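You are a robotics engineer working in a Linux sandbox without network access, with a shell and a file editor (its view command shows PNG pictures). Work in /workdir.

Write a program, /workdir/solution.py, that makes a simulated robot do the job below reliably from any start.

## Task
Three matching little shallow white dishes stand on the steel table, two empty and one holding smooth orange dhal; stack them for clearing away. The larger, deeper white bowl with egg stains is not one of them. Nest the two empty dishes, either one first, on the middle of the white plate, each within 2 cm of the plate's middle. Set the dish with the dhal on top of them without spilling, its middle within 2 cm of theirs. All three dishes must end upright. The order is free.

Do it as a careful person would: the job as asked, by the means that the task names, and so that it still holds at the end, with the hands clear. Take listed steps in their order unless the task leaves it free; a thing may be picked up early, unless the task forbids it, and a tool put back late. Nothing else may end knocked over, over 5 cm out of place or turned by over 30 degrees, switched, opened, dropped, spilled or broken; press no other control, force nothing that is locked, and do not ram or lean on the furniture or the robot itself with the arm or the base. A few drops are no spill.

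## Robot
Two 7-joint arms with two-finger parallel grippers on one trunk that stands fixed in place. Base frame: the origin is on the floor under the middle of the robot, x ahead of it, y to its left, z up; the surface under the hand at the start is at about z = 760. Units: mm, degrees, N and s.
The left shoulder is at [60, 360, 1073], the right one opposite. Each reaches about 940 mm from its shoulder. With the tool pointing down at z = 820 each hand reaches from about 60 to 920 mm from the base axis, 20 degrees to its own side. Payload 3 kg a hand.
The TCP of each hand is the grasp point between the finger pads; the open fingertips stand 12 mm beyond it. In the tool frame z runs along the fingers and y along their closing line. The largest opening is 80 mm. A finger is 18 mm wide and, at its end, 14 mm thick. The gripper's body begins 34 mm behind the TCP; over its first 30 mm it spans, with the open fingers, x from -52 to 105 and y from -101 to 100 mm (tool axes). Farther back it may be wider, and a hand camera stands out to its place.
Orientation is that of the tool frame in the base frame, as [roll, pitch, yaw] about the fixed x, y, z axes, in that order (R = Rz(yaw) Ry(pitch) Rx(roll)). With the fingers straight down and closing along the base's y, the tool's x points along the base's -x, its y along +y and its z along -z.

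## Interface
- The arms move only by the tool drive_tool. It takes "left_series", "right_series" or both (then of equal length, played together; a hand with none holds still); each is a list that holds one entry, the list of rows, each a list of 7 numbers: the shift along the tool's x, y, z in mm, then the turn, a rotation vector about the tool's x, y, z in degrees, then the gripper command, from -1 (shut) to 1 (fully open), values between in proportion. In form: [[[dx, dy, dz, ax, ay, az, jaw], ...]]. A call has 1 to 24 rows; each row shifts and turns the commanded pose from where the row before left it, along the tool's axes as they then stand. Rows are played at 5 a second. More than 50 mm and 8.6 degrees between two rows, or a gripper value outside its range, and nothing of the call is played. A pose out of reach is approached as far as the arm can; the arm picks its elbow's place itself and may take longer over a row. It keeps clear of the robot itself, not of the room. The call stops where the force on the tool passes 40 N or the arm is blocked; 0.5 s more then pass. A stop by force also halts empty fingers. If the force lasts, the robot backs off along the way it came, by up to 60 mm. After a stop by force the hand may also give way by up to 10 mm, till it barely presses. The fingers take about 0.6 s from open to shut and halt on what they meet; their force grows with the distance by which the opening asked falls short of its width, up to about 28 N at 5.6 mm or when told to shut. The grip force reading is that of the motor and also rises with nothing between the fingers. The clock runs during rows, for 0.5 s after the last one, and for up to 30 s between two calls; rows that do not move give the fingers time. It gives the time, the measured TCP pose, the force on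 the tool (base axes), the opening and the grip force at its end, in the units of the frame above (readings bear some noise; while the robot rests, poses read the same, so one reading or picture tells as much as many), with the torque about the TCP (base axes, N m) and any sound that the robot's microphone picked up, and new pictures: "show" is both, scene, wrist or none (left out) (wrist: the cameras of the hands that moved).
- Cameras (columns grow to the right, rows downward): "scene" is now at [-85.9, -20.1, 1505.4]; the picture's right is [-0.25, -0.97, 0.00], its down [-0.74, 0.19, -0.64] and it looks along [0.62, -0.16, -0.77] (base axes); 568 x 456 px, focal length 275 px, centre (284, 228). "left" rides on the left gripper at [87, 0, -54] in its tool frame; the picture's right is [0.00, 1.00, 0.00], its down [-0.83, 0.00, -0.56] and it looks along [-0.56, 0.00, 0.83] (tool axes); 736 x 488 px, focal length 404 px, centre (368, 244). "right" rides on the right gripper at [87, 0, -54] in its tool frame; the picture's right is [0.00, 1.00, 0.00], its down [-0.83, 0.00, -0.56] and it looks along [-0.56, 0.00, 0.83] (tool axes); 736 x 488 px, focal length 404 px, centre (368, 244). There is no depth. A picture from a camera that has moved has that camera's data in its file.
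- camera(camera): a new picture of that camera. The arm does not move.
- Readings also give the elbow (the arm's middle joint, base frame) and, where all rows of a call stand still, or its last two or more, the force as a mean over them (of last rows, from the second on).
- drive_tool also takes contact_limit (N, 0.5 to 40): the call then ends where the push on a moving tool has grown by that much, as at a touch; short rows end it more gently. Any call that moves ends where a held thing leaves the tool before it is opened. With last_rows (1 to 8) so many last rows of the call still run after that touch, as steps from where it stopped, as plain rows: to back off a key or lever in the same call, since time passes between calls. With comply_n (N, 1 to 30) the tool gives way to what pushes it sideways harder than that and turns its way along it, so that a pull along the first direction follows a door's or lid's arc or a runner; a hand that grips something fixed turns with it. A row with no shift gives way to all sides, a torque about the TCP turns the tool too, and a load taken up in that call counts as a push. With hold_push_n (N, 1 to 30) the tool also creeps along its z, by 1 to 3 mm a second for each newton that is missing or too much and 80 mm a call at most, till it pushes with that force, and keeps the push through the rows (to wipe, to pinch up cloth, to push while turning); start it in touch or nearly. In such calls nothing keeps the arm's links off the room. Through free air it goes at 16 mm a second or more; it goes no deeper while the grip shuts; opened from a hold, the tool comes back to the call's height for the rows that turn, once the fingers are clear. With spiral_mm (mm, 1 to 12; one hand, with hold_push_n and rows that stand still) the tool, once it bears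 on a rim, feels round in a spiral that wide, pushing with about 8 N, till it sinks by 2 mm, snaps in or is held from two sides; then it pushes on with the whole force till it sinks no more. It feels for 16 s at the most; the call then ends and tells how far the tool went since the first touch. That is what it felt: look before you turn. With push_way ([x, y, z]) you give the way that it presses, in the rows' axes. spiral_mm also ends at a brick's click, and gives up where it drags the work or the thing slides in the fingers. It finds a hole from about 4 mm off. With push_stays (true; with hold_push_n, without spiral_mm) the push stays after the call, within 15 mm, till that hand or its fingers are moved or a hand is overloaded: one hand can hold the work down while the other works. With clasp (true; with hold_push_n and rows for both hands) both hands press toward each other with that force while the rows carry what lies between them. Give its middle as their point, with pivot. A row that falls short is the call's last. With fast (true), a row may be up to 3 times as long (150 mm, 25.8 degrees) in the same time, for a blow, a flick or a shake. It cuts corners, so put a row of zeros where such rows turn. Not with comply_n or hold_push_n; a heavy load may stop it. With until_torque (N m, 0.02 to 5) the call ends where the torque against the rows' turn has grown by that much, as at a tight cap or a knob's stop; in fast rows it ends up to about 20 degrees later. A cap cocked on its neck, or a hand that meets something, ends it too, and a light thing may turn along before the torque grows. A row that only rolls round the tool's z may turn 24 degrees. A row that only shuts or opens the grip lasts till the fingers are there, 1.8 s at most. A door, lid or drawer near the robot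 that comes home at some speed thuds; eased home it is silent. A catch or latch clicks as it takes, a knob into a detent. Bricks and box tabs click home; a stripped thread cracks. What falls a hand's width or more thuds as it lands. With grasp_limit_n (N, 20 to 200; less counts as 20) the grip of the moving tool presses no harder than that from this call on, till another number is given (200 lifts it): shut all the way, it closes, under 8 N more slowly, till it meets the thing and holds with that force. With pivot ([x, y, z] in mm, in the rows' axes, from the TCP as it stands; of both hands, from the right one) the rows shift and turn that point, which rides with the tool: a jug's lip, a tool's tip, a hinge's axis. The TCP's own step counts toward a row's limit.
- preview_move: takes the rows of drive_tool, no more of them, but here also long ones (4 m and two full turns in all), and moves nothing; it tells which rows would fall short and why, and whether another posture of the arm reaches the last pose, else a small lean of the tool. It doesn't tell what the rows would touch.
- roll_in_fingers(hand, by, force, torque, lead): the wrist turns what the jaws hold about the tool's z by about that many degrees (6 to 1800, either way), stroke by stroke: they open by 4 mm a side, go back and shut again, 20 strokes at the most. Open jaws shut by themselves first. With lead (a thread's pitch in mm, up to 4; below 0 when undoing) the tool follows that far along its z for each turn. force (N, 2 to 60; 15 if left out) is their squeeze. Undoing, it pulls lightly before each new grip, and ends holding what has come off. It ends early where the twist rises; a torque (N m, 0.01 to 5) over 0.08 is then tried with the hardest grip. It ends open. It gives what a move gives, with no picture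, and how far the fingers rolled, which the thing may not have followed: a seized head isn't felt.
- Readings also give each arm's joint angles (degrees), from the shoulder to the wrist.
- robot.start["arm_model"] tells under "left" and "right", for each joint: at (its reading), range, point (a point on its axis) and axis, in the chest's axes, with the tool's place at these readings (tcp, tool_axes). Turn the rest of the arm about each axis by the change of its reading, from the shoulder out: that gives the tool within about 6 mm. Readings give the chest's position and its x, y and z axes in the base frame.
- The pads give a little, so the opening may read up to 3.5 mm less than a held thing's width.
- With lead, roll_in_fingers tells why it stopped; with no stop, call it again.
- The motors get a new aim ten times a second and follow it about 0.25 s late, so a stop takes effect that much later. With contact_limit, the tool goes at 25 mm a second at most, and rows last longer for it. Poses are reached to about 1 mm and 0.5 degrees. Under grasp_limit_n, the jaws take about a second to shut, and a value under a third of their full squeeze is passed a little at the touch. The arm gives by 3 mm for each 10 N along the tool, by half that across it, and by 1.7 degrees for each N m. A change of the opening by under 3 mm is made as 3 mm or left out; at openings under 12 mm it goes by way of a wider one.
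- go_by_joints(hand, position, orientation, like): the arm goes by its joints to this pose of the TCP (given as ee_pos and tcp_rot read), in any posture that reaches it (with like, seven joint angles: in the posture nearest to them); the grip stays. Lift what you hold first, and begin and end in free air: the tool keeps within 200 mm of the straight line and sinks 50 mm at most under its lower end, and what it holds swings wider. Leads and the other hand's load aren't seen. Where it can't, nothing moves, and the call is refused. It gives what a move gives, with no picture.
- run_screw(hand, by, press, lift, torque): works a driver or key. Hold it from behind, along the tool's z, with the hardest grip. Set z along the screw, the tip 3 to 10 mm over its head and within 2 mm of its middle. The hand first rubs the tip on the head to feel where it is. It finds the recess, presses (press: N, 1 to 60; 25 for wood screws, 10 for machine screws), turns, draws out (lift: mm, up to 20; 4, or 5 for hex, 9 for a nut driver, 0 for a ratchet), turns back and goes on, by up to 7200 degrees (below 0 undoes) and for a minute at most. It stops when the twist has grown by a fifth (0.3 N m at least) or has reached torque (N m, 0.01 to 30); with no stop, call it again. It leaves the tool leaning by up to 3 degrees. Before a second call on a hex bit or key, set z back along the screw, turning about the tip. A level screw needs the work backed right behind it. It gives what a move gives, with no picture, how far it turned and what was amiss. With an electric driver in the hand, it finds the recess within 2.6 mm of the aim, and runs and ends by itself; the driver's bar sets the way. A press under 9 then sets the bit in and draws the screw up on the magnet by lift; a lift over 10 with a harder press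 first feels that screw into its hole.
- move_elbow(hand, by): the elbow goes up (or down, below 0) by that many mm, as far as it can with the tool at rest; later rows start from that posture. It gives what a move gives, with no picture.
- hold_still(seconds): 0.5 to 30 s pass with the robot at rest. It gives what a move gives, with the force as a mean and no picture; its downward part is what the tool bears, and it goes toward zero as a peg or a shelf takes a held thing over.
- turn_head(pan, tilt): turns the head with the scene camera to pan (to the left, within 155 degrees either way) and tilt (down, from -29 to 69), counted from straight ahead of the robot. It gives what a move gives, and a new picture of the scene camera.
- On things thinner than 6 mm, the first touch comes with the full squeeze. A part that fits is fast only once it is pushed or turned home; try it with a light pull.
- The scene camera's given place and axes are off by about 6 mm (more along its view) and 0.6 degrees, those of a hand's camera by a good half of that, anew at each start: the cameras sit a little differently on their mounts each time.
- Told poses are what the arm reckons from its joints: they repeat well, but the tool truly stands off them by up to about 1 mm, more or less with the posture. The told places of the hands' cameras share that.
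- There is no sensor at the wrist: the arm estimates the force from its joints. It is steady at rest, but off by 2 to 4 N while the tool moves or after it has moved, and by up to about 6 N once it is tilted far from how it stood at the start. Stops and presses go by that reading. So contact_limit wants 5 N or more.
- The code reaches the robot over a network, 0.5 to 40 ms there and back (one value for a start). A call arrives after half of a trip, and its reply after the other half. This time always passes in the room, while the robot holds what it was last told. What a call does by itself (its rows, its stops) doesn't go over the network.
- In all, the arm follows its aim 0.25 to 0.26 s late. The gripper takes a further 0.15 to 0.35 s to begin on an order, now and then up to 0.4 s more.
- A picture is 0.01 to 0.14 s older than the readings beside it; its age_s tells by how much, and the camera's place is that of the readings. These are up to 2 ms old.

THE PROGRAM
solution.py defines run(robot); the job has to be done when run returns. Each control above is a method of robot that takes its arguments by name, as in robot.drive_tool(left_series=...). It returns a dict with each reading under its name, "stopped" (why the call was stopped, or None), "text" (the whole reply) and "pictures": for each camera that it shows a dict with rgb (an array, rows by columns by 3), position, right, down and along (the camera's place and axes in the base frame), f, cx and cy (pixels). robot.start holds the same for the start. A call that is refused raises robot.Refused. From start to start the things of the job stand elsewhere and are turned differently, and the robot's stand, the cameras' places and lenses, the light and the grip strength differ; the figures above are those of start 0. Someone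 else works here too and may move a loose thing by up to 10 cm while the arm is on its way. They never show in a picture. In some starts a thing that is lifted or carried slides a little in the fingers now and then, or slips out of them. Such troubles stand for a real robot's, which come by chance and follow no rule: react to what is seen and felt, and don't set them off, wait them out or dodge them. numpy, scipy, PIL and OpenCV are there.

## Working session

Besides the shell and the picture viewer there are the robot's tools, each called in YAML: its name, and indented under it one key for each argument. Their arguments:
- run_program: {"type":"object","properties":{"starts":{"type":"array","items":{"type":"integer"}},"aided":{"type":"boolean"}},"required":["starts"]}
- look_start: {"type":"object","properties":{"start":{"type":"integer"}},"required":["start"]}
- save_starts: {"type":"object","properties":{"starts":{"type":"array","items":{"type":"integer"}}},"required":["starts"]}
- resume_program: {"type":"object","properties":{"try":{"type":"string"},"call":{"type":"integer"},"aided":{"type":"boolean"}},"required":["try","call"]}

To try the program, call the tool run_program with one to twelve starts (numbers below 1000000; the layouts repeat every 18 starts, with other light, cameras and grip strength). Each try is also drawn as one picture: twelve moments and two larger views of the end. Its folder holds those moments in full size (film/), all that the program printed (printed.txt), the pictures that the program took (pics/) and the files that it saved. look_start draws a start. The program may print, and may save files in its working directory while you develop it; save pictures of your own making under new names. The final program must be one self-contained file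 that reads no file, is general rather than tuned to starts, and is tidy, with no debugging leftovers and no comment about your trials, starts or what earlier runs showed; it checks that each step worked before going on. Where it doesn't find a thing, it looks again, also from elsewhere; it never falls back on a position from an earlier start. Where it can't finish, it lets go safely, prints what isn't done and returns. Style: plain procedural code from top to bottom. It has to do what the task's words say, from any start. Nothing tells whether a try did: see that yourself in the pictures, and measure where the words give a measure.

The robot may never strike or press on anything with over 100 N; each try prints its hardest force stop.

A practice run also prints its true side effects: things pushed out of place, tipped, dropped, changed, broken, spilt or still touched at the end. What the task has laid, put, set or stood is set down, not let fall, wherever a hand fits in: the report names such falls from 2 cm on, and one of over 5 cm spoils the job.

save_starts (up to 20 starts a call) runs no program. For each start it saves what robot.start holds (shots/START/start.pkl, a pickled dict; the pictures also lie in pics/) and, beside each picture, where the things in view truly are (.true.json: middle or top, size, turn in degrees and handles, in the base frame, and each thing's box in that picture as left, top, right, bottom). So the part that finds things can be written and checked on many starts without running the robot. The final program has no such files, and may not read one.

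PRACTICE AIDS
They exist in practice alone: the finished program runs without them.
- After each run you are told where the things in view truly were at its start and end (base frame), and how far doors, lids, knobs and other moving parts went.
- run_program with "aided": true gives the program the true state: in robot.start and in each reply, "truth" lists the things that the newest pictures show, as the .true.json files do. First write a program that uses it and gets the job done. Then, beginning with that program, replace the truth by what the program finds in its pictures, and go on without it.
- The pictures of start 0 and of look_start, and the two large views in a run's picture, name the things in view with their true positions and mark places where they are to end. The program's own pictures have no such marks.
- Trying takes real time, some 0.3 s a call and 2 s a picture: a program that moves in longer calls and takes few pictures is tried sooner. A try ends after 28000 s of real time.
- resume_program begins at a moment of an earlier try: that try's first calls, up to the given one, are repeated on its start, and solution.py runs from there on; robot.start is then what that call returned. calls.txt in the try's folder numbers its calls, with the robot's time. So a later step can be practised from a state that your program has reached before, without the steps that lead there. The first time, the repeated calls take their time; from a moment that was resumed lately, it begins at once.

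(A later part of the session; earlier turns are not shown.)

run_program:
  starts: [38,25,46,50]
  aided: true

```text
start 38: the program ran to its end; ended at 15 s after 10 calls; force stops 0; side effects: none; picture: runs/017_start38/film.png
truly, at the start (base frame, mm): dhal dish middle [693.0, 218.0, 778.0], turned -153.0 degrees; used plate middle [599.0, -12.0, 770.0], turned 176.0 degrees; dhal dish middle [351.0, 190.0, 778.0], turned -177.0 degrees; dhal dish middle [439.0, -216.0, 778.0], turned -106.0 degrees; dough crumb middle [520.0, 365.0, 761.0], turned -90.0 degrees; dough crumb middle [541.0, 364.0, 761.0], turned -90.0 degrees; oil brush middle [600.0, -295.0, 766.0], turned -78.0 degrees; fried crumb middle [595.0, 421.0, 761.0], turned -90.0 degrees; steel tongs middle [745.0, -76.0, 775.0], turned -93.0 degrees; steel oil dish middle [740.0, -290.0, 784.0], turned -90.0 degrees; square steel pan middle [690.0, 476.0, 810.0], turned -124.0 degrees; egg middle [354.0, 562.0, 856.0], turned 1.0 degrees; blue paper slip middle [636.0, 485.0, 760.0], its own corners [[629.0, 515.0, 760.0], [618.0, 459.0, 760.0], [643.0, 455.0, 760.0], [654.0, 511.0, 760.0]], 100% lying open; egg middle [528.0, 560.0, 785.0], turned 119.0 degrees; egg middle [477.0, 569.0, 786.0], turned -135.0 degrees; egg middle [429.0, 573.0, 785.0], turned 149.0 degrees
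truly, at the end (base frame, mm): dhal dish middle [693.0, 218.0, 778.0], turned -153.0 degrees; used plate middle [599.0, -12.0, 770.0], turned 176.0 degrees; dhal dish middle [351.0, 190.0, 778.0], turned -177.0 degrees; dhal dish middle [439.0, -216.0, 778.0], turned -106.0 degrees; small white bowl middle [860.0, 569.0, 791.0], turned -90.0 degrees; square steel pan middle [690.0, 476.0, 810.0], turned -124.0 degrees; eggshell chip middle [830.0, 484.0, 762.0], turned -90.0 degrees; steel spoon middle [796.0, 638.0, 767.0], turned -153.0 degrees; steel turner middle [400.0, -550.0, 770.0], turned -90.0 degrees; egg middle [558.0, 601.0, 789.0], turned -160.0 degrees; egg middle [528.0, 560.0, 785.0], turned 119.0 degrees; egg middle [538.0, 640.0, 785.0], turned 134.0 degrees; egg middle [508.0, 601.0, 785.0], turned 64.0 degrees; egg middle [529.0, 683.0, 791.0], turned -51.0 degrees; egg middle [506.0, 706.0, 823.0], turned 155.0 degrees; egg middle [477.0, 569.0, 786.0], turned -135.0 degrees
  !cand [ 744.9 -290.8  797.4]/10 m0.79 s1.00 dhal False
  !found (890, -340) 0 0
  !found (1000, 520) 0 0

start 25: the program crashed; ended at 0 s after 0 calls; force stops 0; side effects: none; picture: runs/017_start25/film.png
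truly, at the start (base frame, mm): dhal dish middle [812.0, 91.0, 778.0], turned 15.0 degrees; used plate middle [680.0, -100.0, 770.0], turned -90.0 degrees; dhal dish middle [494.0, 8.0, 778.0], turned 12.0 degrees; dhal dish middle [455.0, -238.0, 778.0], turned -169.0 degrees; dough crumb middle [620.0, 265.0, 761.0], turned -90.0 degrees; dough crumb middle [641.0, 264.0, 761.0], turned -90.0 degrees; egg middle [454.0, 462.0, 856.0], turned 1.0 degrees; egg middle [474.0, 443.0, 820.0], turned -7.0 degrees; egg middle [591.0, 419.0, 785.0], turned 87.0 degrees; egg middle [549.0, 431.0, 785.0], turned 173.0 degrees; fried crumb middle [695.0, 321.0, 761.0], turned -90.0 degrees; egg middle [512.0, 494.0, 820.0], turned 135.0 degrees; egg middle [577.0, 469.0, 786.0], turned -135.0 degrees; egg middle [529.0, 473.0, 785.0], turned 149.0 degrees; egg middle [628.0, 460.0, 785.0], turned 119.0 degrees; egg middle [484.0, 521.0, 840.0], turned -20.0 degrees
truly, at the end (base frame, mm): dhal dish middle [812.0, 91.0, 778.0], turned 15.0 degrees; used plate middle [680.0, -100.0, 770.0], turned -90.0 degrees; dhal dish middle [494.0, 8.0, 778.0], turned 12.0 degrees; dhal dish middle [455.0, -238.0, 778.0], turned -169.0 degrees; dough crumb middle [620.0, 265.0, 761.0], turned -90.0 degrees; dough crumb middle [641.0, 264.0, 761.0], turned -90.0 degrees; egg middle [454.0, 462.0, 856.0], turned 1.0 degrees; egg middle [474.0, 443.0, 820.0], turned -7.0 degrees; egg middle [591.0, 419.0, 785.0], turned 87.0 degrees; egg middle [549.0, 431.0, 785.0], turned 173.0 degrees; fried crumb middle [695.0, 321.0, 761.0], turned -90.0 degrees; egg middle [512.0, 494.0, 820.0], turned 135.0 degrees; egg middle [577.0, 469.0, 786.0], turned -135.0 degrees; egg middle [529.0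, 473.0, 785.0], turned 149.0 degrees; egg middle [628.0, 460.0, 785.0], turned 119.0 degrees; egg middle [484.0, 521.0, 840.0], turned -20.0 degrees
Traceback (most recent call last):
  File "solution.py", line 1036, in run
    t = next(t for t in tr if t['name'] in known); off = np.array(t['centre'][:2]) - known[t['name']]
StopIteration

start 46: the program ran to its end; ended at 18 s after 10 calls; force stops 0; side effects: none; picture: runs/017_start46/film.png
truly, at the start (base frame, mm): dhal dish middle [815.0, 158.0, 778.0], turned -153.0 degrees; used plate middle [695.0, -33.0, 770.0], turned 1.0 degrees; dhal dish middle [492.0, 43.0, 778.0], turned -79.0 degrees; dhal dish middle [491.0, -184.0, 778.0], turned -10.0 degrees; egg middle [454.0, 512.0, 856.0], turned 1.0 degrees; dough crumb middle [620.0, 315.0, 761.0], turned -90.0 degrees; oil brush middle [700.0, -345.0, 766.0], turned -78.0 degrees; egg middle [512.0, 544.0, 820.0], turned 135.0 degrees; egg middle [484.0, 571.0, 840.0], turned -20.0 degrees; egg middle [577.0, 519.0, 786.0], turned -135.0 degrees; steel basin middle [554.0, 561.0, 822.0], turned -90.0 degrees; egg middle [628.0, 510.0, 785.0], turned 119.0 degrees; egg middle [449.0, 590.0, 823.0], turned -55.0 degrees; egg middle [553.0, 564.0, 786.0], turned 80.0 degrees; egg middle [608.0, 551.0, 785.0], turned 64.0 degrees; steel turner middle [500.0, -600.0, 770.0], turned -90.0 degrees
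truly, at the end (base frame, mm): dhal dish middle [815.0, 158.0, 778.0], turned -153.0 degrees; used plate middle [695.0, -33.0, 770.0], turned 1.0 degrees; dhal dish middle [492.0, 43.0, 778.0], turned -79.0 degrees; dhal dish middle [491.0, -184.0, 778.0], turned -10.0 degrees; square steel pan middle [790.0, 426.0, 810.0], turned -124.0 degrees; small white bowl middle [960.0, 519.0, 791.0], turned -90.0 degrees; steel spoon middle [896.0, 588.0, 767.0], turned -153.0 degrees; egg middle [658.0, 551.0, 789.0], turned -160.0 degrees; egg middle [628.0, 510.0, 785.0], turned 119.0 degrees; steel turner middle [500.0, -600.0, 770.0], turned -90.0 degrees; egg middle [638.0, 590.0, 785.0], turned 134.0 degrees; egg middle [608.0, 551.0, 785.0], turned 64.0 degrees; egg middle [577.0, 519.0, 786.0], turned -135.0 degrees; egg middle [629.0, 633.0, 791.0], turned -51.0 degrees; steel basin middle [554.0, 561.0, 822.0], turned -90.0 degrees; egg middle [593.0, 599.0, 786.0], turned -30.0 degrees
  !cand [ 838.2 -339.9  809.2]/3 m0.83 s1.00 dhal False
  !found (890, -340) 0 0
  !found (1000, 520) 0 0

start 50: the program ran to its end; ended at 16 s after 10 calls; force stops 0; side effects: none; picture: runs/017_start50/film.png
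truly, at the start (base frame, mm): dhal dish middle [830.0, 224.0, 778.0], turned 125.0 degrees; used plate middle [671.0, -26.0, 770.0], turned -179.0 degrees; dhal dish middle [479.0, 125.0, 778.0], turned -142.0 degrees; dhal dish middle [500.0, -59.0, 778.0], turned 62.0 degrees; egg middle [454.0, 562.0, 856.0], turned 1.0 degrees; egg middle [474.0, 543.0, 820.0], turned -7.0 degrees; dough crumb middle [620.0, 365.0, 761.0], turned -90.0 degrees; egg middle [502.0, 531.0, 785.0], turned -166.0 degrees; egg middle [549.0, 531.0, 785.0], turned 173.0 degrees; egg middle [591.0, 519.0, 785.0], turned 87.0 degrees; dough crumb middle [641.0, 364.0, 761.0], turned -90.0 degrees; egg middle [512.0, 594.0, 820.0], turned 135.0 degrees; egg middle [483.0, 621.0, 840.0], turned -20.0 degrees; egg middle [529.0, 573.0, 785.0], turned 149.0 degrees; oil brush middle [700.0, -295.0, 766.0], turned -78.0 degrees; egg middle [577.0, 569.0, 786.0], turned -135.0 degrees
truly, at the end (base frame, mm): dhal dish middle [830.0, 224.0, 778.0], turned 125.0 degrees; used plate middle [671.0, -26.0, 770.0], turned -179.0 degrees; dhal dish middle [479.0, 125.0, 778.0], turned -142.0 degrees; dhal dish middle [500.0, -59.0, 778.0], turned 62.0 degrees; square steel pan middle [790.0, 476.0, 810.0], turned -124.0 degrees; small white bowl middle [960.0, 569.0, 791.0], turned -90.0 degrees; steel spoon middle [896.0, 638.0, 767.0], turned -153.0 degrees; egg middle [658.0, 601.0, 789.0], turned -160.0 degrees; egg middle [628.0, 560.0, 785.0], turned 119.0 degrees; steel turner middle [500.0, -550.0, 770.0], turned -90.0 degrees; egg middle [638.0, 640.0, 785.0], turned 134.0 degrees; egg middle [608.0, 601.0, 785.0], turned 64.0 degrees; egg middle [577.0, 569.0, 786.0], turned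 -135.0 degrees; egg middle [629.0, 683.0, 791.0], turned -51.0 degrees; steel basin middle [553.0, 611.0, 822.0], turned -90.0 degrees; egg middle [593.0, 649.0, 786.0], turned -30.0 degrees
  !cand [ 838.7 -291.4  808.7]/4 m0.82 s1.00 dhal False
  !found (890, -340) 0 0
  !found (1000, 520) 0 0
```

```bash
cd /workdir && wc -l main.py && cat main.py
```

```text
963 main.py
"""Stacks the three little dishes on the plate, the one with the dhal on top.

The dishes are wider than the jaws, so each is pinched by its wall. Rims are found as circles of known size
in the pictures of the hand cameras. Every round looks at the plate, moves one dish and looks again.
Lengths are in mm, angles in degrees, places in the base frame. A rim is a dict with its centre and normal.
"""
from itertools import product

import cv2
import numpy as np
from scipy.ndimage import map_coordinates
from scipy.spatial.transform import Rotation

UP = np.array([0.0, 0.0, 1.0])
TABLE_Z = 760.0

# Rims: radius and height of the middle of the lip, and how far the wall under it leans from upright.
DISH = dict(radius=43.6, height=35.0, flare=14.0)
PLATE = dict(radius=83.0, height=18.5, flare=75.0)
LIP = 1.5
PLATE_FLOOR = 6.0
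NEST_STEP = 20.0

SIDE = {"left": 1, "right": -1}
OTHER = {"left": "right", "right": "left"}
FINGERS_DOWN = np.diag([-1.0, 1.0, -1.0])
CAMERA_IN_TOOL = np.array([87.0, 0.0, -54.0])
CAMERA_LEAN = 34.0
FINGERTIP = 12.0
LONGEST_ARM = 712.0
TRAVEL_Z = 960.0

GRIP_DEPTH, FIRM_DEPTH = 15.0, 8.0
OPEN, READY, LET_GO, SHUT = 80.0, 22.0, 15.0, 0.0
LOW_CARRY, HIGH_CARRY, PASS_OVER, HOVER = 16.0, 44.0, 13.0, 16.0
BESIDE_PLATE, ON_PLATE, BESIDE_PILE = 140.0, 125.0, 105.0
ROUNDS = 25


class Setback(Exception):
    """A step did not work; the round ends and the next one looks afresh."""


class Missing(Exception):
    """A thing was not found from any of the places to look from."""


# ---------------------------------------------------------------- geometry

def unit(v):
    return v / np.linalg.norm(v, axis=-1, keepdims=True)


def apart(a, b):
    return np.linalg.norm((np.asarray(a) - b)[..., :2], axis=-1)


def at_height(point, z):
    return np.array([point[0], point[1], z])


def heading(angle):
    return np.array([np.cos(np.radians(angle)), np.sin(np.radians(angle)), 0.0])


def bearing(way):
    return np.degrees(np.arctan2(way[1], way[0]))


def turn(vector):
    return Rotation.from_rotvec(vector, degrees=True).as_matrix()


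def turn_vector(matrix):
    return Rotation.from_matrix(matrix).as_rotvec(degrees=True)


def tilt_of(normal):
    return np.degrees(np.arccos(np.clip(normal[2], -1, 1)))


def levelling(normal):
    """The smallest rotation that sets this normal upright."""
    return turn(unit(np.cross(normal, UP) + 1e-12) * tilt_of(normal))


def spokes(normal, count):
    first = unit(np.cross([0.0, 1.0, 0.0], normal))
    angles = np.arange(count) * 2 * np.pi / count
    return np.outer(np.cos(angles), first) + np.outer(np.sin(angles), np.cross(normal, first))


def tipped(normal, tilt):
    return unit(normal + tilt @ spokes(normal, 4)[:2])


def shell(kind, rim, margin=0.0):
    """Points on the outside of a dish or plate: its rim, its belly and its foot."""
    out = spokes(rim["normal"], 32)
    rings = ((0, 0), (3, 18), (19, 35)) if kind is DISH else ((0, 0), (30, 18))
    return np.vstack([rim["centre"] + (kind["radius"] + LIP + margin - narrower) * out
                      - (lower + (margin if lower else -margin - LIP)) * rim["normal"] for narrower, lower in rings])


def seat_height(level):
    """Height of the rim of the first, second or third dish on the plate."""
    return TABLE_Z + PLATE_FLOOR + DISH["height"] + NEST_STEP * (level - 1)


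# ---------------------------------------------------------------- pictures

def project(cam, points):
    d = points - cam["position"]
    depth = np.maximum(d @ cam["along"], 1.0)
    return np.stack([cam["cx"] + cam["f"] * (d @ cam["right"]) / depth,
                     cam["cy"] + cam["f"] * (d @ cam["down"]) / depth], axis=-1)


def back_project(cam, pixels, origin, normal):
    rays = cam["along"] + ((pixels[:, :1] - cam["cx"]) * cam["right"]
                           + (pixels[:, 1:] - cam["cy"]) * cam["down"]) / cam["f"]
    length = ((origin - cam["position"]) @ normal) / np.minimum(rays @ normal, -1e-3)
    return cam["position"] + rays * length[:, None]


def sample(image, pixels, mode="constant"):
    return map_coordinates(image, [pixels[..., 1], pixels[..., 0]], order=1, mode=mode)


def brightness(pic):
    return cv2.GaussianBlur(np.log(pic["rgb"].astype(np.float32).mean(axis=2) + 10), (0, 0), 0.9)


def camera_offset(pic):
    """How far a hand camera sits off its told place (right, down, along).

    With the jaws wide open, the corner where each black pad meets its grey carrier has a known place.
    """
    aside, below, ahead = 50.5, 38.0, 83.4
    light = brightness(pic)
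    middle = np.array([pic["cx"], pic["cy"]])
    shifts = np.stack(np.meshgrid(np.arange(-55.0, 56), np.arange(-55.0, 56)), axis=-1)
    corners = []
    for side in (-1, 1):
        guess = middle + pic["f"] / ahead * np.array([side * aside, below])
        score = 0
        for start, way in (((0, 0), (-34, -56)), ((-4, 0), (-30, 45))):
            across = 2 * unit(np.array([abs(way[1]) * side, -way[0] * np.sign(way[1])], float))
            for t in np.linspace(0.15, 0.8, 10):
                at = guess + shifts + (np.array(start) + t * np.array(way)) * [side, 1]
                step = sample(light, at + across, "nearest") - sample(light, at - across, "nearest")
                score = score + np.minimum(step, 1.2)
        corners.append(guess + shifts.reshape(-1, 2)[cv2.GaussianBlur(score, (0, 0), 1.2).argmax()])
    depth = pic["f"] * 2 * aside / (corners[1][0] - corners[0][0])
    between = ((corners[0] + corners[1]) / 2 - middle) * depth / pic["f"]
    return np.array([-between[0], below - between[1], ahead - depth])


def hide(cam, points):
    """Leaves what lies behind these points out of all further reading of the picture."""
    if np.min((points - cam["position"]) @ cam["along"]) > 5:
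        cv2.fillConvexPoly(cam["free"], cv2.convexHull(np.round(project(cam, points)).astype(np.int32)), 0)


def prepare(pic, offset, place, axes, width):
    """A hand camera's picture with its corrected place, its gradients and the fingers masked."""
    cam = dict(pic, **{key: np.array(pic[key], float) for key in ("position", "right", "down", "along")})
    cam["position"] += offset @ np.array([cam["right"], cam["down"], cam["along"]])
    light = brightness(pic)
    cam["gx"] = cv2.Sobel(light, cv2.CV_32F, 1, 0) / 8
    cam["gy"] = cv2.Sobel(light, cv2.CV_32F, 0, 1) / 8
    cam["free"] = np.pad(np.ones(np.array(light.shape) - 6, np.uint8), 3)
    for side in (-1, 1):
        for part in (((13, -1, 16), (-8, -1, 17)), ((-6, 8, 19), (-34, 10, 36))):
            box = [(x, side * (width / 2 + y), z) for z, *ys in part for y in ys for x in (-11, 11)]
            hide(cam, place + np.array(box) @ axes.T)
    return cam


def edge_points(cam):
    """The pixels on edges, faint ones too, and the edges' directions."""
    gx, gy = ((cam[key] * 10000).astype(np.int16) for key in ("gx", "gy"))
    rows, cols = np.nonzero(cv2.Canny(gx, gy, 100, 200, L2gradient=True) * cam["free"])
    return np.c_[cols, rows].astype(float), unit(np.c_[-cam["gy"][rows, cols], cam["gx"][rows, cols]])


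def clutter_in(cam):
    """Places on the table where the picture shows edges of things; those of shadows and dust are too soft."""
    colour = cv2.GaussianBlur(np.log(cam["rgb"].astype(np.float32) + 10), (0, 0), 1.6)
    steepness = sum(np.hypot(*np.gradient(layer)) for layer in (colour.min(axis=2), colour[..., 0] - colour[..., 2]))
    rows, cols = np.nonzero(steepness * cam["free"] > 0.09)
    return back_project(cam, np.c_[cols, rows], TABLE_Z * UP, UP)


# ---------------------------------------------------------------- finding rims

def outline(cam, kind, centre, normal):
    """Pixels of a rim's sharp edge, the directions that lead off the lip there, and the pixels per mm."""
    out = spokes(normal, 96)
    ring = centre + kind["radius"] * out
    tangent = np.cross(normal, out)
    flare = np.radians(kind["flare"])
    wall = -np.cos(flare) * normal - np.sin(flare) * out
    off = unit(np.cross(tangent, ring - cam["position"]))
    off *= np.where(np.sum(off * wall, axis=1) < 0, 1, -1)[:, None]
    pixels = project(cam, ring + LIP * off)
    across = unit(project(cam, ring + LIP * off + tangent) - pixels + 1e-9)[:, ::-1] * [1, -1]
    across *= np.sign(np.sum(across * (pixels - project(cam, ring)), axis=1))[:, None]
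    return pixels, across, cam["f"] / np.maximum((ring - cam["position"]) @ cam["along"], 1.0)


def nearest_edges(cam, pixels, across, window):
    """For each pixel, how far across the best edge within the window lies, and its steepness."""
    steps = np.linspace(-1, 1, 41)
    offsets = window[:, None] * steps
    at = pixels[:, None] + offsets[..., None] * across[:, None]
    gx, gy = sample(cam["gx"], at), sample(cam["gy"], at)
    fall = -(gx * across[:, :1] + gy * across[:, 1:])
    skew = np.abs(gx * across[:, 1:] - gy * across[:, :1])
    strength = np.maximum(np.maximum(fall, -0.6 * fall) - skew, 0) * sample(cam["free"], at)
    best = (np.sqrt(strength) * (1 - 0.5 * steps ** 2)).argmax(axis=1)
    rows = np.arange(len(pixels))
    return offsets[rows, best], strength[rows, best] * (np.abs(steps[best]) < 1)


def rate_rim(cams, kind, centre, normal, within=0.8):
    """The rim, with the part of it that is in view (seen) and the part of that which lies on edges (match)."""
    seen = hits = 0
    for cam in cams:
        pixels, across, scale = outline(cam, kind, centre, normal)
        visible = sample(cam["free"], pixels) > 0
        miss, strength = nearest_edges(cam, pixels, across, np.maximum(2 * within * scale, 2.5))
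        close = np.abs(miss) < np.maximum(within * scale, 1.0)
        hits += np.mean(visible * close * np.clip(strength / 0.012, 0, 1))
        seen += visible.mean()
    return dict(centre=centre, normal=normal, seen=seen / len(cams), match=hits / max(seen, 0.05))


def fit_rim(cams, kind, centre, normal=UP, height_play=3.0, tilt_play=2.0):
    """Draws a rim onto the edges of the pictures; the plays tell how unsure its height and tilt are."""
    play = np.array([30, 30, height_play, np.radians(tilt_play), np.radians(tilt_play)])
    change = np.zeros(5)

    def drawn(cam, by):
        return outline(cam, kind, centre + by[:3], tipped(normal, by[3:]))

    for window in (5, 3, 2, 1.5, 1, 1):
        rows, misses = [np.diag(1 / play)], [-change / play]
        for cam in cams:
            pixels, across, scale = drawn(cam, change)
            miss, strength = nearest_edges(cam, pixels, across, np.maximum(window * scale, 1.5))
            slopes = np.array([np.sum((drawn(cam, change + step)[0] - pixels) * across, axis=1) / step.sum()
                               for step in np.diag([0.05, 0.05, 0.05, 0.001, 0.001])]).T
            steady = np.abs(slopes[:, :3]).max(axis=1) < 3 * scale
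            trust = steady * np.minimum(strength / 0.02, 1) / (1 + (miss / np.maximum(0.4 * window * scale, 0.7)) ** 2)
            weight = np.sqrt(trust) / np.maximum(scale, 1.5)
            rows.append(slopes * weight[:, None])
            misses.append(miss * weight)
        change = change + np.linalg.lstsq(np.vstack(rows), np.concatenate(misses), rcond=None)[0]
    return rate_rim(cams, kind, centre + change[:3], tipped(normal, change[3:]), 0.8 if kind is DISH else 1.3)


def vote(cam, edges, kind, origin, normal, span, count):
    """Likely middles of rims in a plane, within span of its origin, as (strength, centre, normal)."""
    pixels, way = edges
    points = back_project(cam, pixels, origin, normal)
    steps = back_project(cam, pixels + way, origin, normal) - points
    length = np.minimum(np.linalg.norm(steps, axis=1), 5)
    inward = unit(np.cross(steps, normal) + 1e-9) * (kind["radius"] + LIP)
    axes = spokes(normal, 4)[:2]
    cells = np.floor(((np.vstack([points + inward, points - inward]) - origin) @ axes.T + span) / 2).astype(int)
    inside = np.all((cells >= 0) & (cells < span), axis=1)
    grid = np.bincount(cells[inside] @ [span, 1], np.tile(length, 2)[inside], span * span)
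    grid = grid.reshape(span, span).astype(np.float32)
    blur = kind["radius"] / 30
    grid = cv2.GaussianBlur(grid, (0, 0), blur) - cv2.GaussianBlur(grid, (0, 0), 4 * blur)
    peaks = np.argwhere((grid == cv2.dilate(grid, np.ones((7, 7)))) & (grid > 0))
    peaks = peaks[np.argsort(-grid[tuple(peaks.T)])[:count]]
    return [(grid[tuple(peak)], origin + (2 * peak + 1 - span) @ axes, normal) for peak in peaks]


def colours(cam, centre, normal, radii):
    pixels = project(cam, np.vstack([centre + radius * spokes(normal, 40) for radius in radii]))
    pixels = np.round(pixels[sample(cam["free"], pixels) > 0]).astype(int)
    return cam["rgb"][pixels[:, 1], pixels[:, 0]].astype(float) + 1


def is_china(cam, kind, rim):
    """Whether the inside of the rim is evenly white but for dhal; notes in the rim whether there is dhal."""
    radii = np.linspace(0.2 if kind is DISH else 0.65, 0.9, 8) * kind["radius"]
    inside = colours(cam, rim["centre"], rim["normal"], radii)
    around = colours(cam, rim["centre"], UP, kind["radius"] + np.array([30, 55, 80, 105]))
    if len(inside) < 30 or len(around) < 10:
        return False
    red, green, blue = inside.T
    orange = (blue < 0.55 * red) & (green > 0.5 * red) & (green < red)
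    pale = inside.min(axis=1) > 0.65 * inside.max(axis=1)
    rim["dhal"] = bool(orange.mean() > 0.15)
    if pale.mean() < 0.1 or np.mean(pale | orange) < 0.8:
        return False
    dark, usual, light = np.percentile(inside[pale].mean(axis=1), [10, 50, 90])
    return dark > 0.45 * light and usual > 0.7 * np.percentile(around.mean(axis=1), 30)


def distinct(cam, rims):
    """Of rims that lie over each other in the picture, keeps the best."""
    kept = []
    for rim in sorted(rims, key=lambda rim: -rim["match"]):
        rays = unit(np.array([other["centre"] for other in kept + [rim]]) - cam["position"])
        if np.all(np.linalg.norm(rays[:-1] - rays[-1], axis=1) * np.linalg.norm(rim["centre"] - cam["position"]) > 35):
            kept.append(rim)
    return kept


def standing_rims(cams, kind, around, span, least=0.7, in_view=0.5):
    """Level rims of this kind at the height of around and within span of it, the best first."""
    guesses = vote(cams[0], edge_points(cams[0]), kind, around, UP, span, 3 + span // 80)
    rims = [fit_rim(cams, kind, centre) for _, centre, _ in guesses]
    return distinct(cams[0], [rim for rim in rims if rim["match"] > least and rim["seen"] > in_view
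                              and abs(rim["centre"][2] - around[2]) < 9 and tilt_of(rim["normal"]) < 8])


def dishes_near(cams, around):
    """The dishes that two pictures show near a place, however high or askew they stand."""
    lowest, highest = TABLE_Z + DISH["height"] - 7, seat_height(3) + 18
    edges = edge_points(cams[0])
    normals = [turn(tilt * heading(way)) @ UP
               for tilt, every in ((0, 360), (12, 45), (26, 24)) for way in range(0, 360, every)]
    guesses = []
    for normal in normals:
< truncated lines 333-656 >
...if refused.count((hand, option["facing"])) == 4:
            continue
        place, axes = pinch = pinch_pose(dish, option["angle"], option["facing"], option["lean"])
        poses = [pinch, (place + (legs[0][0][2] - dish["centre"][2]) * UP, axes)]
        poses += [carrying_pose(option["hold"], centre, option["yaw"]) for centre in sum(legs[1:], [])]
        swing = path(hand, poses[1], poses[2], 30, option["hold"]["centre"], 15)
        if any(pose_cost(hand, *step, solid, clutter) == np.inf for step in swing):
            continue
        park(bot, OTHER[hand])
        poses.append(carrying_pose(option["hold"], goal, option["yaw"]))
        if travel(bot, hand, (at_height(place, TRAVEL_Z), axes), READY) and can_follow(bot, hand, poses):
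            return dict(option, legs=legs, goal=goal)
        refused.append((hand, option["facing"]))
    return None


def free_spots(bot, dish, clutter):
    """Bare places between the things of the job where a dish can stand, those easy for both hands first."""
    region = cv2.convexHull(np.array([place[:2] for place in bot["trodden"]], np.float32))
    dishes = [old["centre"] for old in bot["sightings"] if old["kind"] is DISH]
    spots = []
    for distance in (165, 200, 240):
        for angle in range(0, 360, 15):
            spot = at_height(bot["plate"]["centre"] + distance * heading(angle), TABLE_Z + DISH["height"])
            if (cv2.pointPolygonTest(region, (float(spot[0]), float(spot[1])), True) > -30
                    and np.sum(apart(clutter, spot) < 60) < 4 and all(apart(spot, other) > 115 for other in dishes)):
                spots.append(spot)
    return sorted(spots, key=lambda spot: max(max(apart(spot, shoulder(hand)) for hand in SIDE), 780)
                  + 0.3 * apart(spot, dish["centre"]))


# ---------------------------------------------------------------- handling a dish

def pinch_dish(bot, plan, dish):
    """Comes down astride the dish's wall, watching it on the way, and shuts the jaws."""
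    hand = plan["hand"]
    place, axes = pinch_pose(dish, plan["angle"], plan["facing"], plan["lean"])
    on_table = abs(dish["centre"][2] - TABLE_Z - DISH["height"]) < 4 and tilt_of(dish["normal"]) < 4
    for gap in (65, 27):
        if not move(bot, hand, (place - gap * unit(axes[:, 2] - UP), axes), 20):
            raise Setback("the hand could not get down to the dish")
        rim = fit_rim([look(bot, hand)], DISH, dish["centre"], dish["normal"], 3, 3)
        if rim["match"] < 0.7 or np.linalg.norm(rim["centre"] - dish["centre"]) > 8:
            raise Setback("the dish is no longer where it was")
        dish = dict(rim, centre=at_height(rim["centre"], TABLE_Z + DISH["height"]), normal=UP) if on_table else rim
        place, axes = pinch_pose(dish, plan["angle"], plan["facing"], plan["lean"])
    move(bot, hand, (place, axes), 5, contact_limit=8)
    if np.linalg.norm(pose(bot, hand)[0] - place) > 4:
        raise Setback("the fingers met something before they were astride the wall")
    set_jaws(bot, hand, SHUT)
    if not 0.8 < bot["now"][hand + "_width"] < 9:
        let_go(bot, hand)
        raise Setback("the jaws did not shut on the dish's wall")
    bot["load"] = dict(hand=hand, hold=hold_of(dish, *pose(bot, hand)), origin=dish["centre"], last_seen=dish["centre"])


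def let_go(bot, hand):
    set_jaws(bot, hand, LET_GO if bot["now"][hand + "_width"] < 9 else READY + 10)
    bot["load"] = None
    place, axes = pose(bot, hand)
    move(bot, hand, (place - 28 * axes[:, 2], axes), 8)
    rise(bot, hand)


def held_rim(bot):
    place, axes = pose(bot, bot["load"]["hand"])
    return dict(centre=place + axes @ bot["load"]["hold"]["centre"], normal=axes @ bot["load"]["hold"]["normal"])


def check_grip(bot):
    hand = bot["load"]["hand"]
    if bot["now"][hand + "_width"] < 0.8 or "left the tool" in str(bot["now"]["stopped"]):
        bot["lost_at"] = [held_rim(bot)["centre"], bot["load"]["last_seen"]]
        bot["now"] = bot["robot"].hold_still(seconds=1.0)
        let_go(bot, hand)
        raise Setback("the dish slipped out of the fingers")


def rim_in_fingers(bot, cam):
    """Finds the held dish in its hand's picture, also where it has slid down and droops."""
    place, axes = pose(bot, bot["load"]["hand"])
    rim = fit_rim([cam], DISH, **held_rim(bot), height_play=10, tilt_play=10)
    if rim["match"] > 0.85:
        return rim
    outward = -np.sign(bot["load"]["hold"]["centre"][1])
    guesses = []
    for slide, droop in product(range(-3, 19, 3), range(-10, 35, 5)):
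        swing = turn([-outward * (DISH["flare"] - droop), 0, 0])
        centre = [0, 0, FINGERTIP - GRIP_DEPTH + slide] + swing @ [0, -outward * DISH["radius"], LIP]
        guesses.append(rate_rim([cam], DISH, place + axes @ centre, axes @ swing @ -UP, 2.5))
    guesses.sort(key=lambda guess: -guess["match"])
    rims = [fit_rim([cam], DISH, guess["centre"], guess["normal"], 10, 10) for guess in guesses[:6]]
    return max([rim] + rims, key=lambda rim: rim["match"])


def check_hold(bot):
    """Measures how the dish lies in the fingers; gives the picture with the dish masked, and the grip's depth."""
    hand = bot["load"]["hand"]
    for again in (False, True):
        if again:
            bot["now"] = bot["robot"].hold_still(seconds=0.5)
        check_grip(bot)
        cam = look(bot, hand)
        rim = rim_in_fingers(bot, cam)
        hold = hold_of(rim, *pose(bot, hand))
        to_fingers = unit(np.cross(np.cross(hold["normal"], -hold["centre"]), hold["normal"]))
        lip = hold["centre"] + LIP * hold["normal"] + DISH["radius"] * to_fingers
        depth = FINGERTIP - lip[2] if rim["match"] > 0.65 and abs(lip[1]) < 6 else 0.0
        if depth > FIRM_DEPTH:
            break
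    if rim["match"] > 0.65 and abs(lip[1]) < 15:
        bot["load"].update(hold=hold, last_seen=rim["centre"])
    hide(cam, shell(DISH, held_rim(bot), 2))
    return cam, depth


def carry(bot, centres, step, yaw=None, **options):
    """Takes the held dish, level, through these places of its rim's middle; tells whether it got to the last.

    It gathers and loses speed gradually, up to a step in each row, so that the dhal lies still.
    """
    hand, hold = bot["load"]["hand"], bot["load"]["hold"]
    fine = [pose(bot, hand)]
    yaw = bearing(-fine[0][1][:, 0]) if yaw is None else yaw
    for centre in centres:
        fine += path(hand, fine[-1], carrying_pose(hold, centre, yaw), step / 15, hold["centre"], 0.5)
    t = np.linspace(0, 1, len(fine) // 10 + 2)[1:]
    picks = np.round((3 * t ** 2 - 2 * t ** 3) * (len(fine) - 1)).astype(int)
    arrived = play(bot, hand, [fine[pick] for pick in picks], **options)
    check_grip(bot)
    return arrived


def set_down(bot, centre):
    """Lowers the held dish until it stands with its rim near centre; tells whether it does."""
    for over, step, limit in ((6, 5, 7), (-4, 2, 5), (-4, 2, 5)):
        if held_rim(bot)["centre"][2] > centre[2] + max(over, 3):
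            carry(bot, [centre + over * UP], step, contact_limit=limit)
    return held_rim(bot)["centre"][2] < centre[2] + 6


def put_back(bot):
    """Stands the held dish on the table if it is just above it, or else where it came from."""
    load, here = bot["load"], held_rim(bot)["centre"]
    spot = at_height(here, TABLE_Z + DISH["height"])
    if apart(here, bot["plate"]["centre"]) < ON_PLATE - 5 or here[2] > spot[2] + LOW_CARRY + 8:
        spot = load["origin"]
        carry(bot, [at_height(here, load["clear_z"]), at_height(spot, load["clear_z"]), spot + HOVER * UP], 30)
    set_down(bot, spot)
    remember(bot, DISH, [dict(held_rim(bot), dhal=load["dhal"])])
    let_go(bot, load["hand"])


def plate_has_moved(bot, hand):
    """Has the idle hand look at the plate, and notes its new place if it clearly stands elsewhere."""
    cam = look(bot, hand)
    plates = [rim for rim in standing_rims([cam], PLATE, bot["plate"]["centre"], 140, 0.6, 0.6) if is_china(cam, PLATE, rim)]
    if plates and min(apart(rim["centre"], bot["plate"]["centre"]) for rim in plates) > 25:
        remember(bot, PLATE, plates[:1])
        bot["plate"] = plates[0]
        return True
    return False


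def seat_below(cam, goal, level):
    """Where the next dish has to go, as the picture from above the plate shows it."""
    if level == 1:
        kind, height = PLATE, TABLE_Z + PLATE["height"]
    else:
        kind, height = DISH, seat_height(level - 1)
    rims = [fit_rim([cam], kind, at_height(goal, height), height_play=1.5, tilt_play=1)]
    rims = [rim for rim in rims if rim["match"] > 0.65 and rim["seen"] > 0.2]
    rims = rims or standing_rims([cam], kind, at_height(goal, height), 130, 0.7, 0.25)
    if not rims:
        raise Setback("the place for the dish could not be made out")
    return at_height(rims[0]["centre"], goal[2])


def move_dish(bot, plan, dish, level):
    """Takes the dish to the plan's goal: to this level on the plate or, at level 0, to a spot on the table."""
    hand, legs, goal = plan["hand"], plan["legs"], plan["goal"]
    clear_z = max(centre[2] for centre in sum(legs, []))
    pinch_dish(bot, plan, dish)
    bot["load"].update(dhal=dish["dhal"], clear_z=clear_z)
    bot["sightings"] = [old for old in bot["sightings"]
                        if old["kind"] is PLATE or apart(old["centre"], dish["centre"]) > 20]
    place, axes = pose(bot, hand)
    if not move(bot, hand, (place + (legs[0][0][2] - dish["centre"][2]) * UP, axes), 6):
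        check_grip(bot)
        raise Setback("the dish could not be lifted")
    for done, leg in zip(legs, legs[1:]):
        _, depth = check_hold(bot)
        here = held_rim(bot)["centre"]
        if apart(done[-1], bot["plate"]["centre"]) > ON_PLATE - 5:
            if depth < FIRM_DEPTH:
                raise Setback("the dish slid in the fingers")
            if plate_has_moved(bot, OTHER[hand]):
                raise Setback("the plate is no longer where it was")
        if not carry(bot, [at_height(here, done[-1][2])] + leg, 45 if len(leg) > 1 else 28, plan["yaw"]):
            bot["stalled"].append((hand, plan["facing"]))
            raise Setback("the dish could not be carried on")
    for _ in range(3):
        cam, depth = check_hold(bot)
        here = held_rim(bot)["centre"]
        if depth < FIRM_DEPTH and apart(here, goal) < 15:
            break
        goal = seat_below(cam, goal, level) if level else goal
        if apart(here, goal) < 7:
            break
        carry(bot, [at_height(here, clear_z), at_height(goal, clear_z), goal + HOVER * UP], 20)
    else:
        raise Setback("the dish could not be brought over its place")
    if not set_down(bot, goal) and depth > FIRM_DEPTH:
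        raise Setback("the dish did not go down into its place")
    remember(bot, DISH, [dict(held_rim(bot), dhal=dish["dhal"])])
    let_go(bot, hand)


# ---------------------------------------------------------------- the job

def read_pile(plate, dishes):
    """How many dishes stand as they should on the plate, the top one of them, and those that stand amiss."""
    count, top, amiss = 0, None, []
    for dish in dishes:
        distance, z = apart(dish["centre"], plate["centre"]), dish["centre"][2]
        level = int(np.clip(round((z - seat_height(1)) / NEST_STEP) + 1, 1, 3))
        if (distance < 15 and tilt_of(dish["normal"]) < 6 and abs(z - seat_height(level)) < 6
                and dish["dhal"] == (level == 3)):
            count, top = level, dish
        elif distance < ON_PLATE:
            amiss.append(dish)
    return count, top, amiss


def one_round(bot):
    """Looks at the plate and moves the dish that is due; tells whether the pile was found complete."""
    known = bot["plate"]
    if known:
        remember(bot, PLATE, [known])
    plate, view = search(bot, PLATE, lambda rim: True,
                         lambda rim: apart(rim["centre"], known["centre"]) if known else -rim["match"])
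    if plate is None:
        raise Missing("the plate was not found")
    bot["plate"] = plate
    bot["trodden"].append(plate["centre"])
    count, top, amiss = read_pile(plate, view["dishes"])
    bot["count"] = count
    if count == 3:
        return True
    clutter = view["clutter"]
    if amiss:
        dish = max(amiss, key=lambda rim: rim["centre"][2])
    else:
        dish, dish_view = search(bot, DISH, lambda rim: rim["dhal"] == (count == 2) and apart(rim["centre"], plate["centre"]) > 100,
                                 lambda rim: apart(rim["centre"], plate["centre"]) + 1000 * (rim.get("match", 1) < 0.85))
        if dish is None:
            raise Missing("the next dish was not found")
        clutter = np.vstack([clutter[apart(clutter, dish["centre"]) > 100], dish_view["clutter"]])
    bot["trodden"] += [dish["centre"]] + [old["centre"] for old in bot["sightings"] if old["kind"] is DISH and old.get("match", 0) > 0.9]
    top_z = max([plate["centre"][2]] + [rim["centre"][2] + 45 * np.sin(np.radians(tilt_of(rim["normal"])))
                                        for rim in amiss + [top] if rim is not None and rim is not dish])
    alone = len(amiss) == 1 and (top is not None or dish["centre"][2] < seat_height(1) + 12)
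    if (not amiss or alone) and dish["dhal"] == (count == 2):
        goal = at_height((top or plate)["centre"], seat_height(count + 1))
        plan = plan_move(bot, dish, goal, top_z, clutter)
        if plan:
            move_dish(bot, plan, dish, count + 1)
            return False
    for spot in free_spots(bot, dish, clutter)[:8]:
        plan = plan_move(bot, dish, spot, top_z, clutter)
        if plan:
            move_dish(bot, plan, dish, 0)
            return False
    raise Setback("no hand can take the dish")


def free_hands(bot):
    """Stands a dish that is still held down safely and lifts both hands clear."""
    try:
        if bot["load"]:
            put_back(bot)
    except Setback as setback:
        print("While putting the dish back:", setback)
    for hand in SIDE:
        rise(bot, hand)


def run(robot):
    bot = dict(robot=robot, now=robot.start, opening={hand: OPEN for hand in SIDE}, offset={},
               sightings=[], trodden=[], lost_at=[], stalled=[], plate=None, load=None, count=0)
    for hand in SIDE:
        pic = robot.start["pictures"][hand]
        bot["offset"][hand] = camera_offset(pic)
        note_sightings(bot, prepare(pic, bot["offset"][hand], *pose(bot, hand), OPEN))
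    for _ in range(ROUNDS):
        try:
            if one_round(bot):
                break
        except (Setback, robot.Refused) as setback:
            print("Looking again:", setback)
            free_hands(bot)
        except Missing as missing:
            print("Giving up:", missing)
            break
    for hand in SIDE:
        park(bot, hand)
    if bot["count"] == 3:
        print("Done: the three dishes are stacked on the plate, the dhal on top.")
    else:
        print(f"Not done: {bot['count']} of the three dishes were seen standing as they should on the plate.")
```

```bash
cd /workdir && cat dev.py; echo ------; cat drop.py; echo -----; cat summ.py; ls runs | tail -30
```

```text
# ======== development logging only ========
import time as _time, pickle as _pickle
np.set_printoptions(precision=1, suppress=True, linewidth=160)
_n = [0]
def _r(rim):
    return f"{rim['centre']}/{tilt_of(rim['normal']):.0f} m{rim.get('match',0):.2f} s{rim.get('seen',0):.2f}{' dhal' if rim.get('dhal') else ''}"
def _wrap(name, fn):
    old = globals()[name]
    globals()[name] = lambda *a, **k: fn(old, *a, **k)
def _look(old, bot, hand):
    cam = old(bot, hand); _n[0] += 1
    _pickle.dump(dict(pic={k: cam[k] for k in ('rgb','position','right','down','along','f','cx','cy')}, pose=pose(bot, hand), width=bot['now'][hand+'_width'], hand=hand, truth=bot['now'].get('truth')), open(f'{_n[0]:03d}.pkl', 'wb')) if SAVE else 0
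    return cam
def _close(old, bot, point, *a):
    t = _time.process_time(); v = old(bot, point, *a)
    print(f"t{bot['now']['time_s']} #{_n[0]} close {point[:2].round()} P", [_r(r) for r in v['plates']], 'D', [_r(r) for r in v['dishes']], f'cpu{_time.process_time()-t:.1f}')
    return v
def _note(old, bot, cam):
    old(bot, cam); print(f'#{_n[0]} wide', [('P' if s['kind'] is PLATE else 'D') + f"{s['centre'][:2].round()}{s.get('match',0):.2f}" for s in bot['sightings']])
def _plan(old, bot, dish, goal, *a):
    t = _time.process_time(); p = old(bot, dish, goal, *a)
    print('plan', p and ({k: p[k] for k in ('hand','angle','facing','lean','yaw')}, round(float(p['cost']),1), [int(s[2]-795) for s in sum(p['legs'],[])]), goal, f'cpu{_time.process_time()-t:.1f}')
    return p
def _hold(old, bot):
    cam, d = old(bot); h = bot['load']['hand']
    print(f"  #{_n[0]} hold {_r(held_rim(bot))[:-12]} depth {d:.1f} w{bot['now'][h+'_width']}")
    return cam, d
def _fit(old, cams, kind, *a, **k):
    r = old(cams, kind, *a, **k); _last[0] = r; return r
_last = [None]
def _seat(old, cam, goal, level):
    try: return old(cam, goal, level)
    finally: print('  seat', _r(_last[0]), 'expected', goal)
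def _set(old, bot, c):
    ok = old(bot, c); h = bot['load']['hand']
    print('  set', ok, held_rim(bot)['centre'] - c, 'F', bot['now'][h+'_contact_force'], str(bot['now']['stopped'])[:20]); return ok
def _play(old, bot, hand, poses, **k):
    ok = old(bot, hand, poses, **k)
    if not ok and 'as much as was asked' not in str(bot['now']['stopped']):
        print('  !play', hand, pose(bot, hand)[0], 'goal', poses[-1][0], bot['now']['stopped'], bot['now'][hand+'_joint angles'], [l for l in bot['now']['text'].split('\n') if 'short' in l or 'note' in l])
    return ok
def _can(old, bot, hand, poses):
    ok = old(bot, hand, poses)
    if not ok: print('  !preview', hand)
    return ok
def _travel(old, bot, hand, goal, *a):
    t = bot['now']['time_s']; ok = old(bot, hand, goal, *a)
    ok or print('  !travel', hand, goal[0], np.round(bot['now'][hand+'_joint angles']), f"{bot['now']['time_s']-t:.1f}s", bot['now']['stopped'] or '')
    return ok
def _carry(old, bot, centres, step, *a, **k):
    t = bot['now']['time_s']; ok = old(bot, centres, step, *a, **k)
    if step > 10: print(f"  carry {step} {bot['now']['time_s']-t:.1f}s")
    return ok
for _a, _b in dict(travel=_travel, carry=_carry, look=_look, look_closely=_close, note_sightings=_note, plan_move=_plan, check_hold=_hold, fit_rim=_fit, seat_below=_seat, set_down=_set, play=_play, can_follow=_can).items():
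    _wrap(_a, _b)
SAVE = 1
import sys as _sys
_log = open('log.txt', 'w')
_print = print
def print(*a):
    _print(*a, file=_log, flush=True)
    t = ' '.join(map(str, a))
    if t.startswith(('Look', 'Done', 'Not', 'Giv', 'While', '  !')): _print(t[:200])

------

# ======== practice only: drops a dish on purpose to exercise the recovery ========
import random as _random
_drops = []; _armed = [False]
def _carry2(old, bot, centres, step, *a, **k):
    key = (bot['count'])
    if step == 45 and key not in _drops and bot['count'] in DROP_AT:
        _drops.append(key); _armed[0] = True
    return old(bot, centres, step, *a, **k)
def _play2(old, bot, hand, poses, **k):
    if not _armed[0]: return old(bot, hand, poses, **k)
    _armed[0] = False
    rows = rows_through(bot, hand, poses[:24]); n = len(rows)
    i = _random.randint(0, max(n - 4, 0))
    for r in rows[i:i + 2]: r[6] = 11 / 40 - 1
    bot['now'] = bot['robot'].drive_tool(**{hand + '_series': [rows]})
    set_jaws(bot, hand, SHUT)
    print('  !drop row', i, 'of', n)
    return True
def _close2(old, bot, point, *a):
    v = old(bot, point, *a)
    t = bot['robot'].camera(camera=nearer_hand(point)).get('truth') or []
    print('   truth', [{k: x[k] for k in x if k not in ('box', 'size', 'name')} for x in t if 'dish' in x.get('name', '') and 'oil' not in x['name']] if isinstance(t, list) else t)
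    return v
_wrap('carry', _carry2); _wrap('play', _play2)
DROP_AT = (0, 1)
-----
import sys,glob,re
for pat in sys.argv[1:]:
  for d in sorted(glob.glob(f'runs/{pat}*')):
    try: L=open(d+'/log.txt').read().split('\n')
    except FileNotFoundError: continue
    out=d[5:]; wide=0
    for l in L:
        if ' wide ' in l and not l.startswith('#0'): out+=' w'
        if l.startswith('plan'):
            m=re.search(r"'hand': '(\w).*'lean': (\d+).*\}, ([\d.]+), \[(\d+)",l)
            out+=f"\n   {m[1]} lean{m[2]} c{m[3]} h{m[4]} d:" if m else '\n   NOPLAN'
        if ' hold ' in l: out+=' '+re.search(r'depth ([-\d.]+)',l)[1]
        if l.startswith('  seat'): out+=' seat '+' '.join(re.search(r'(m[\d.]+) (s[\d.]+)',l).groups())
        if l.startswith('  set'): out+=' set'+re.sub(r' +',' ',l[5:].split(' F')[0])+(' stop' if 'stopped' in l else ' free')
        if l.startswith(('Look','Not','Giv','While','  !')): out+=' <'+l[:60]+'>'
    print(out)
012_start0
012_start8
012_start9
013_start1
013_start10
013_start2
013_start3
013_start4
013_start5
013_start6
013_start7
014_start11
014_start12
014_start13
014_start14
014_start15
014_start16
014_start17
015_start11
015_start14
016_start19
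016_start20
016_start21
016_start27
016_start30
016_start34
017_start25
017_start38
017_start46
017_start50
```

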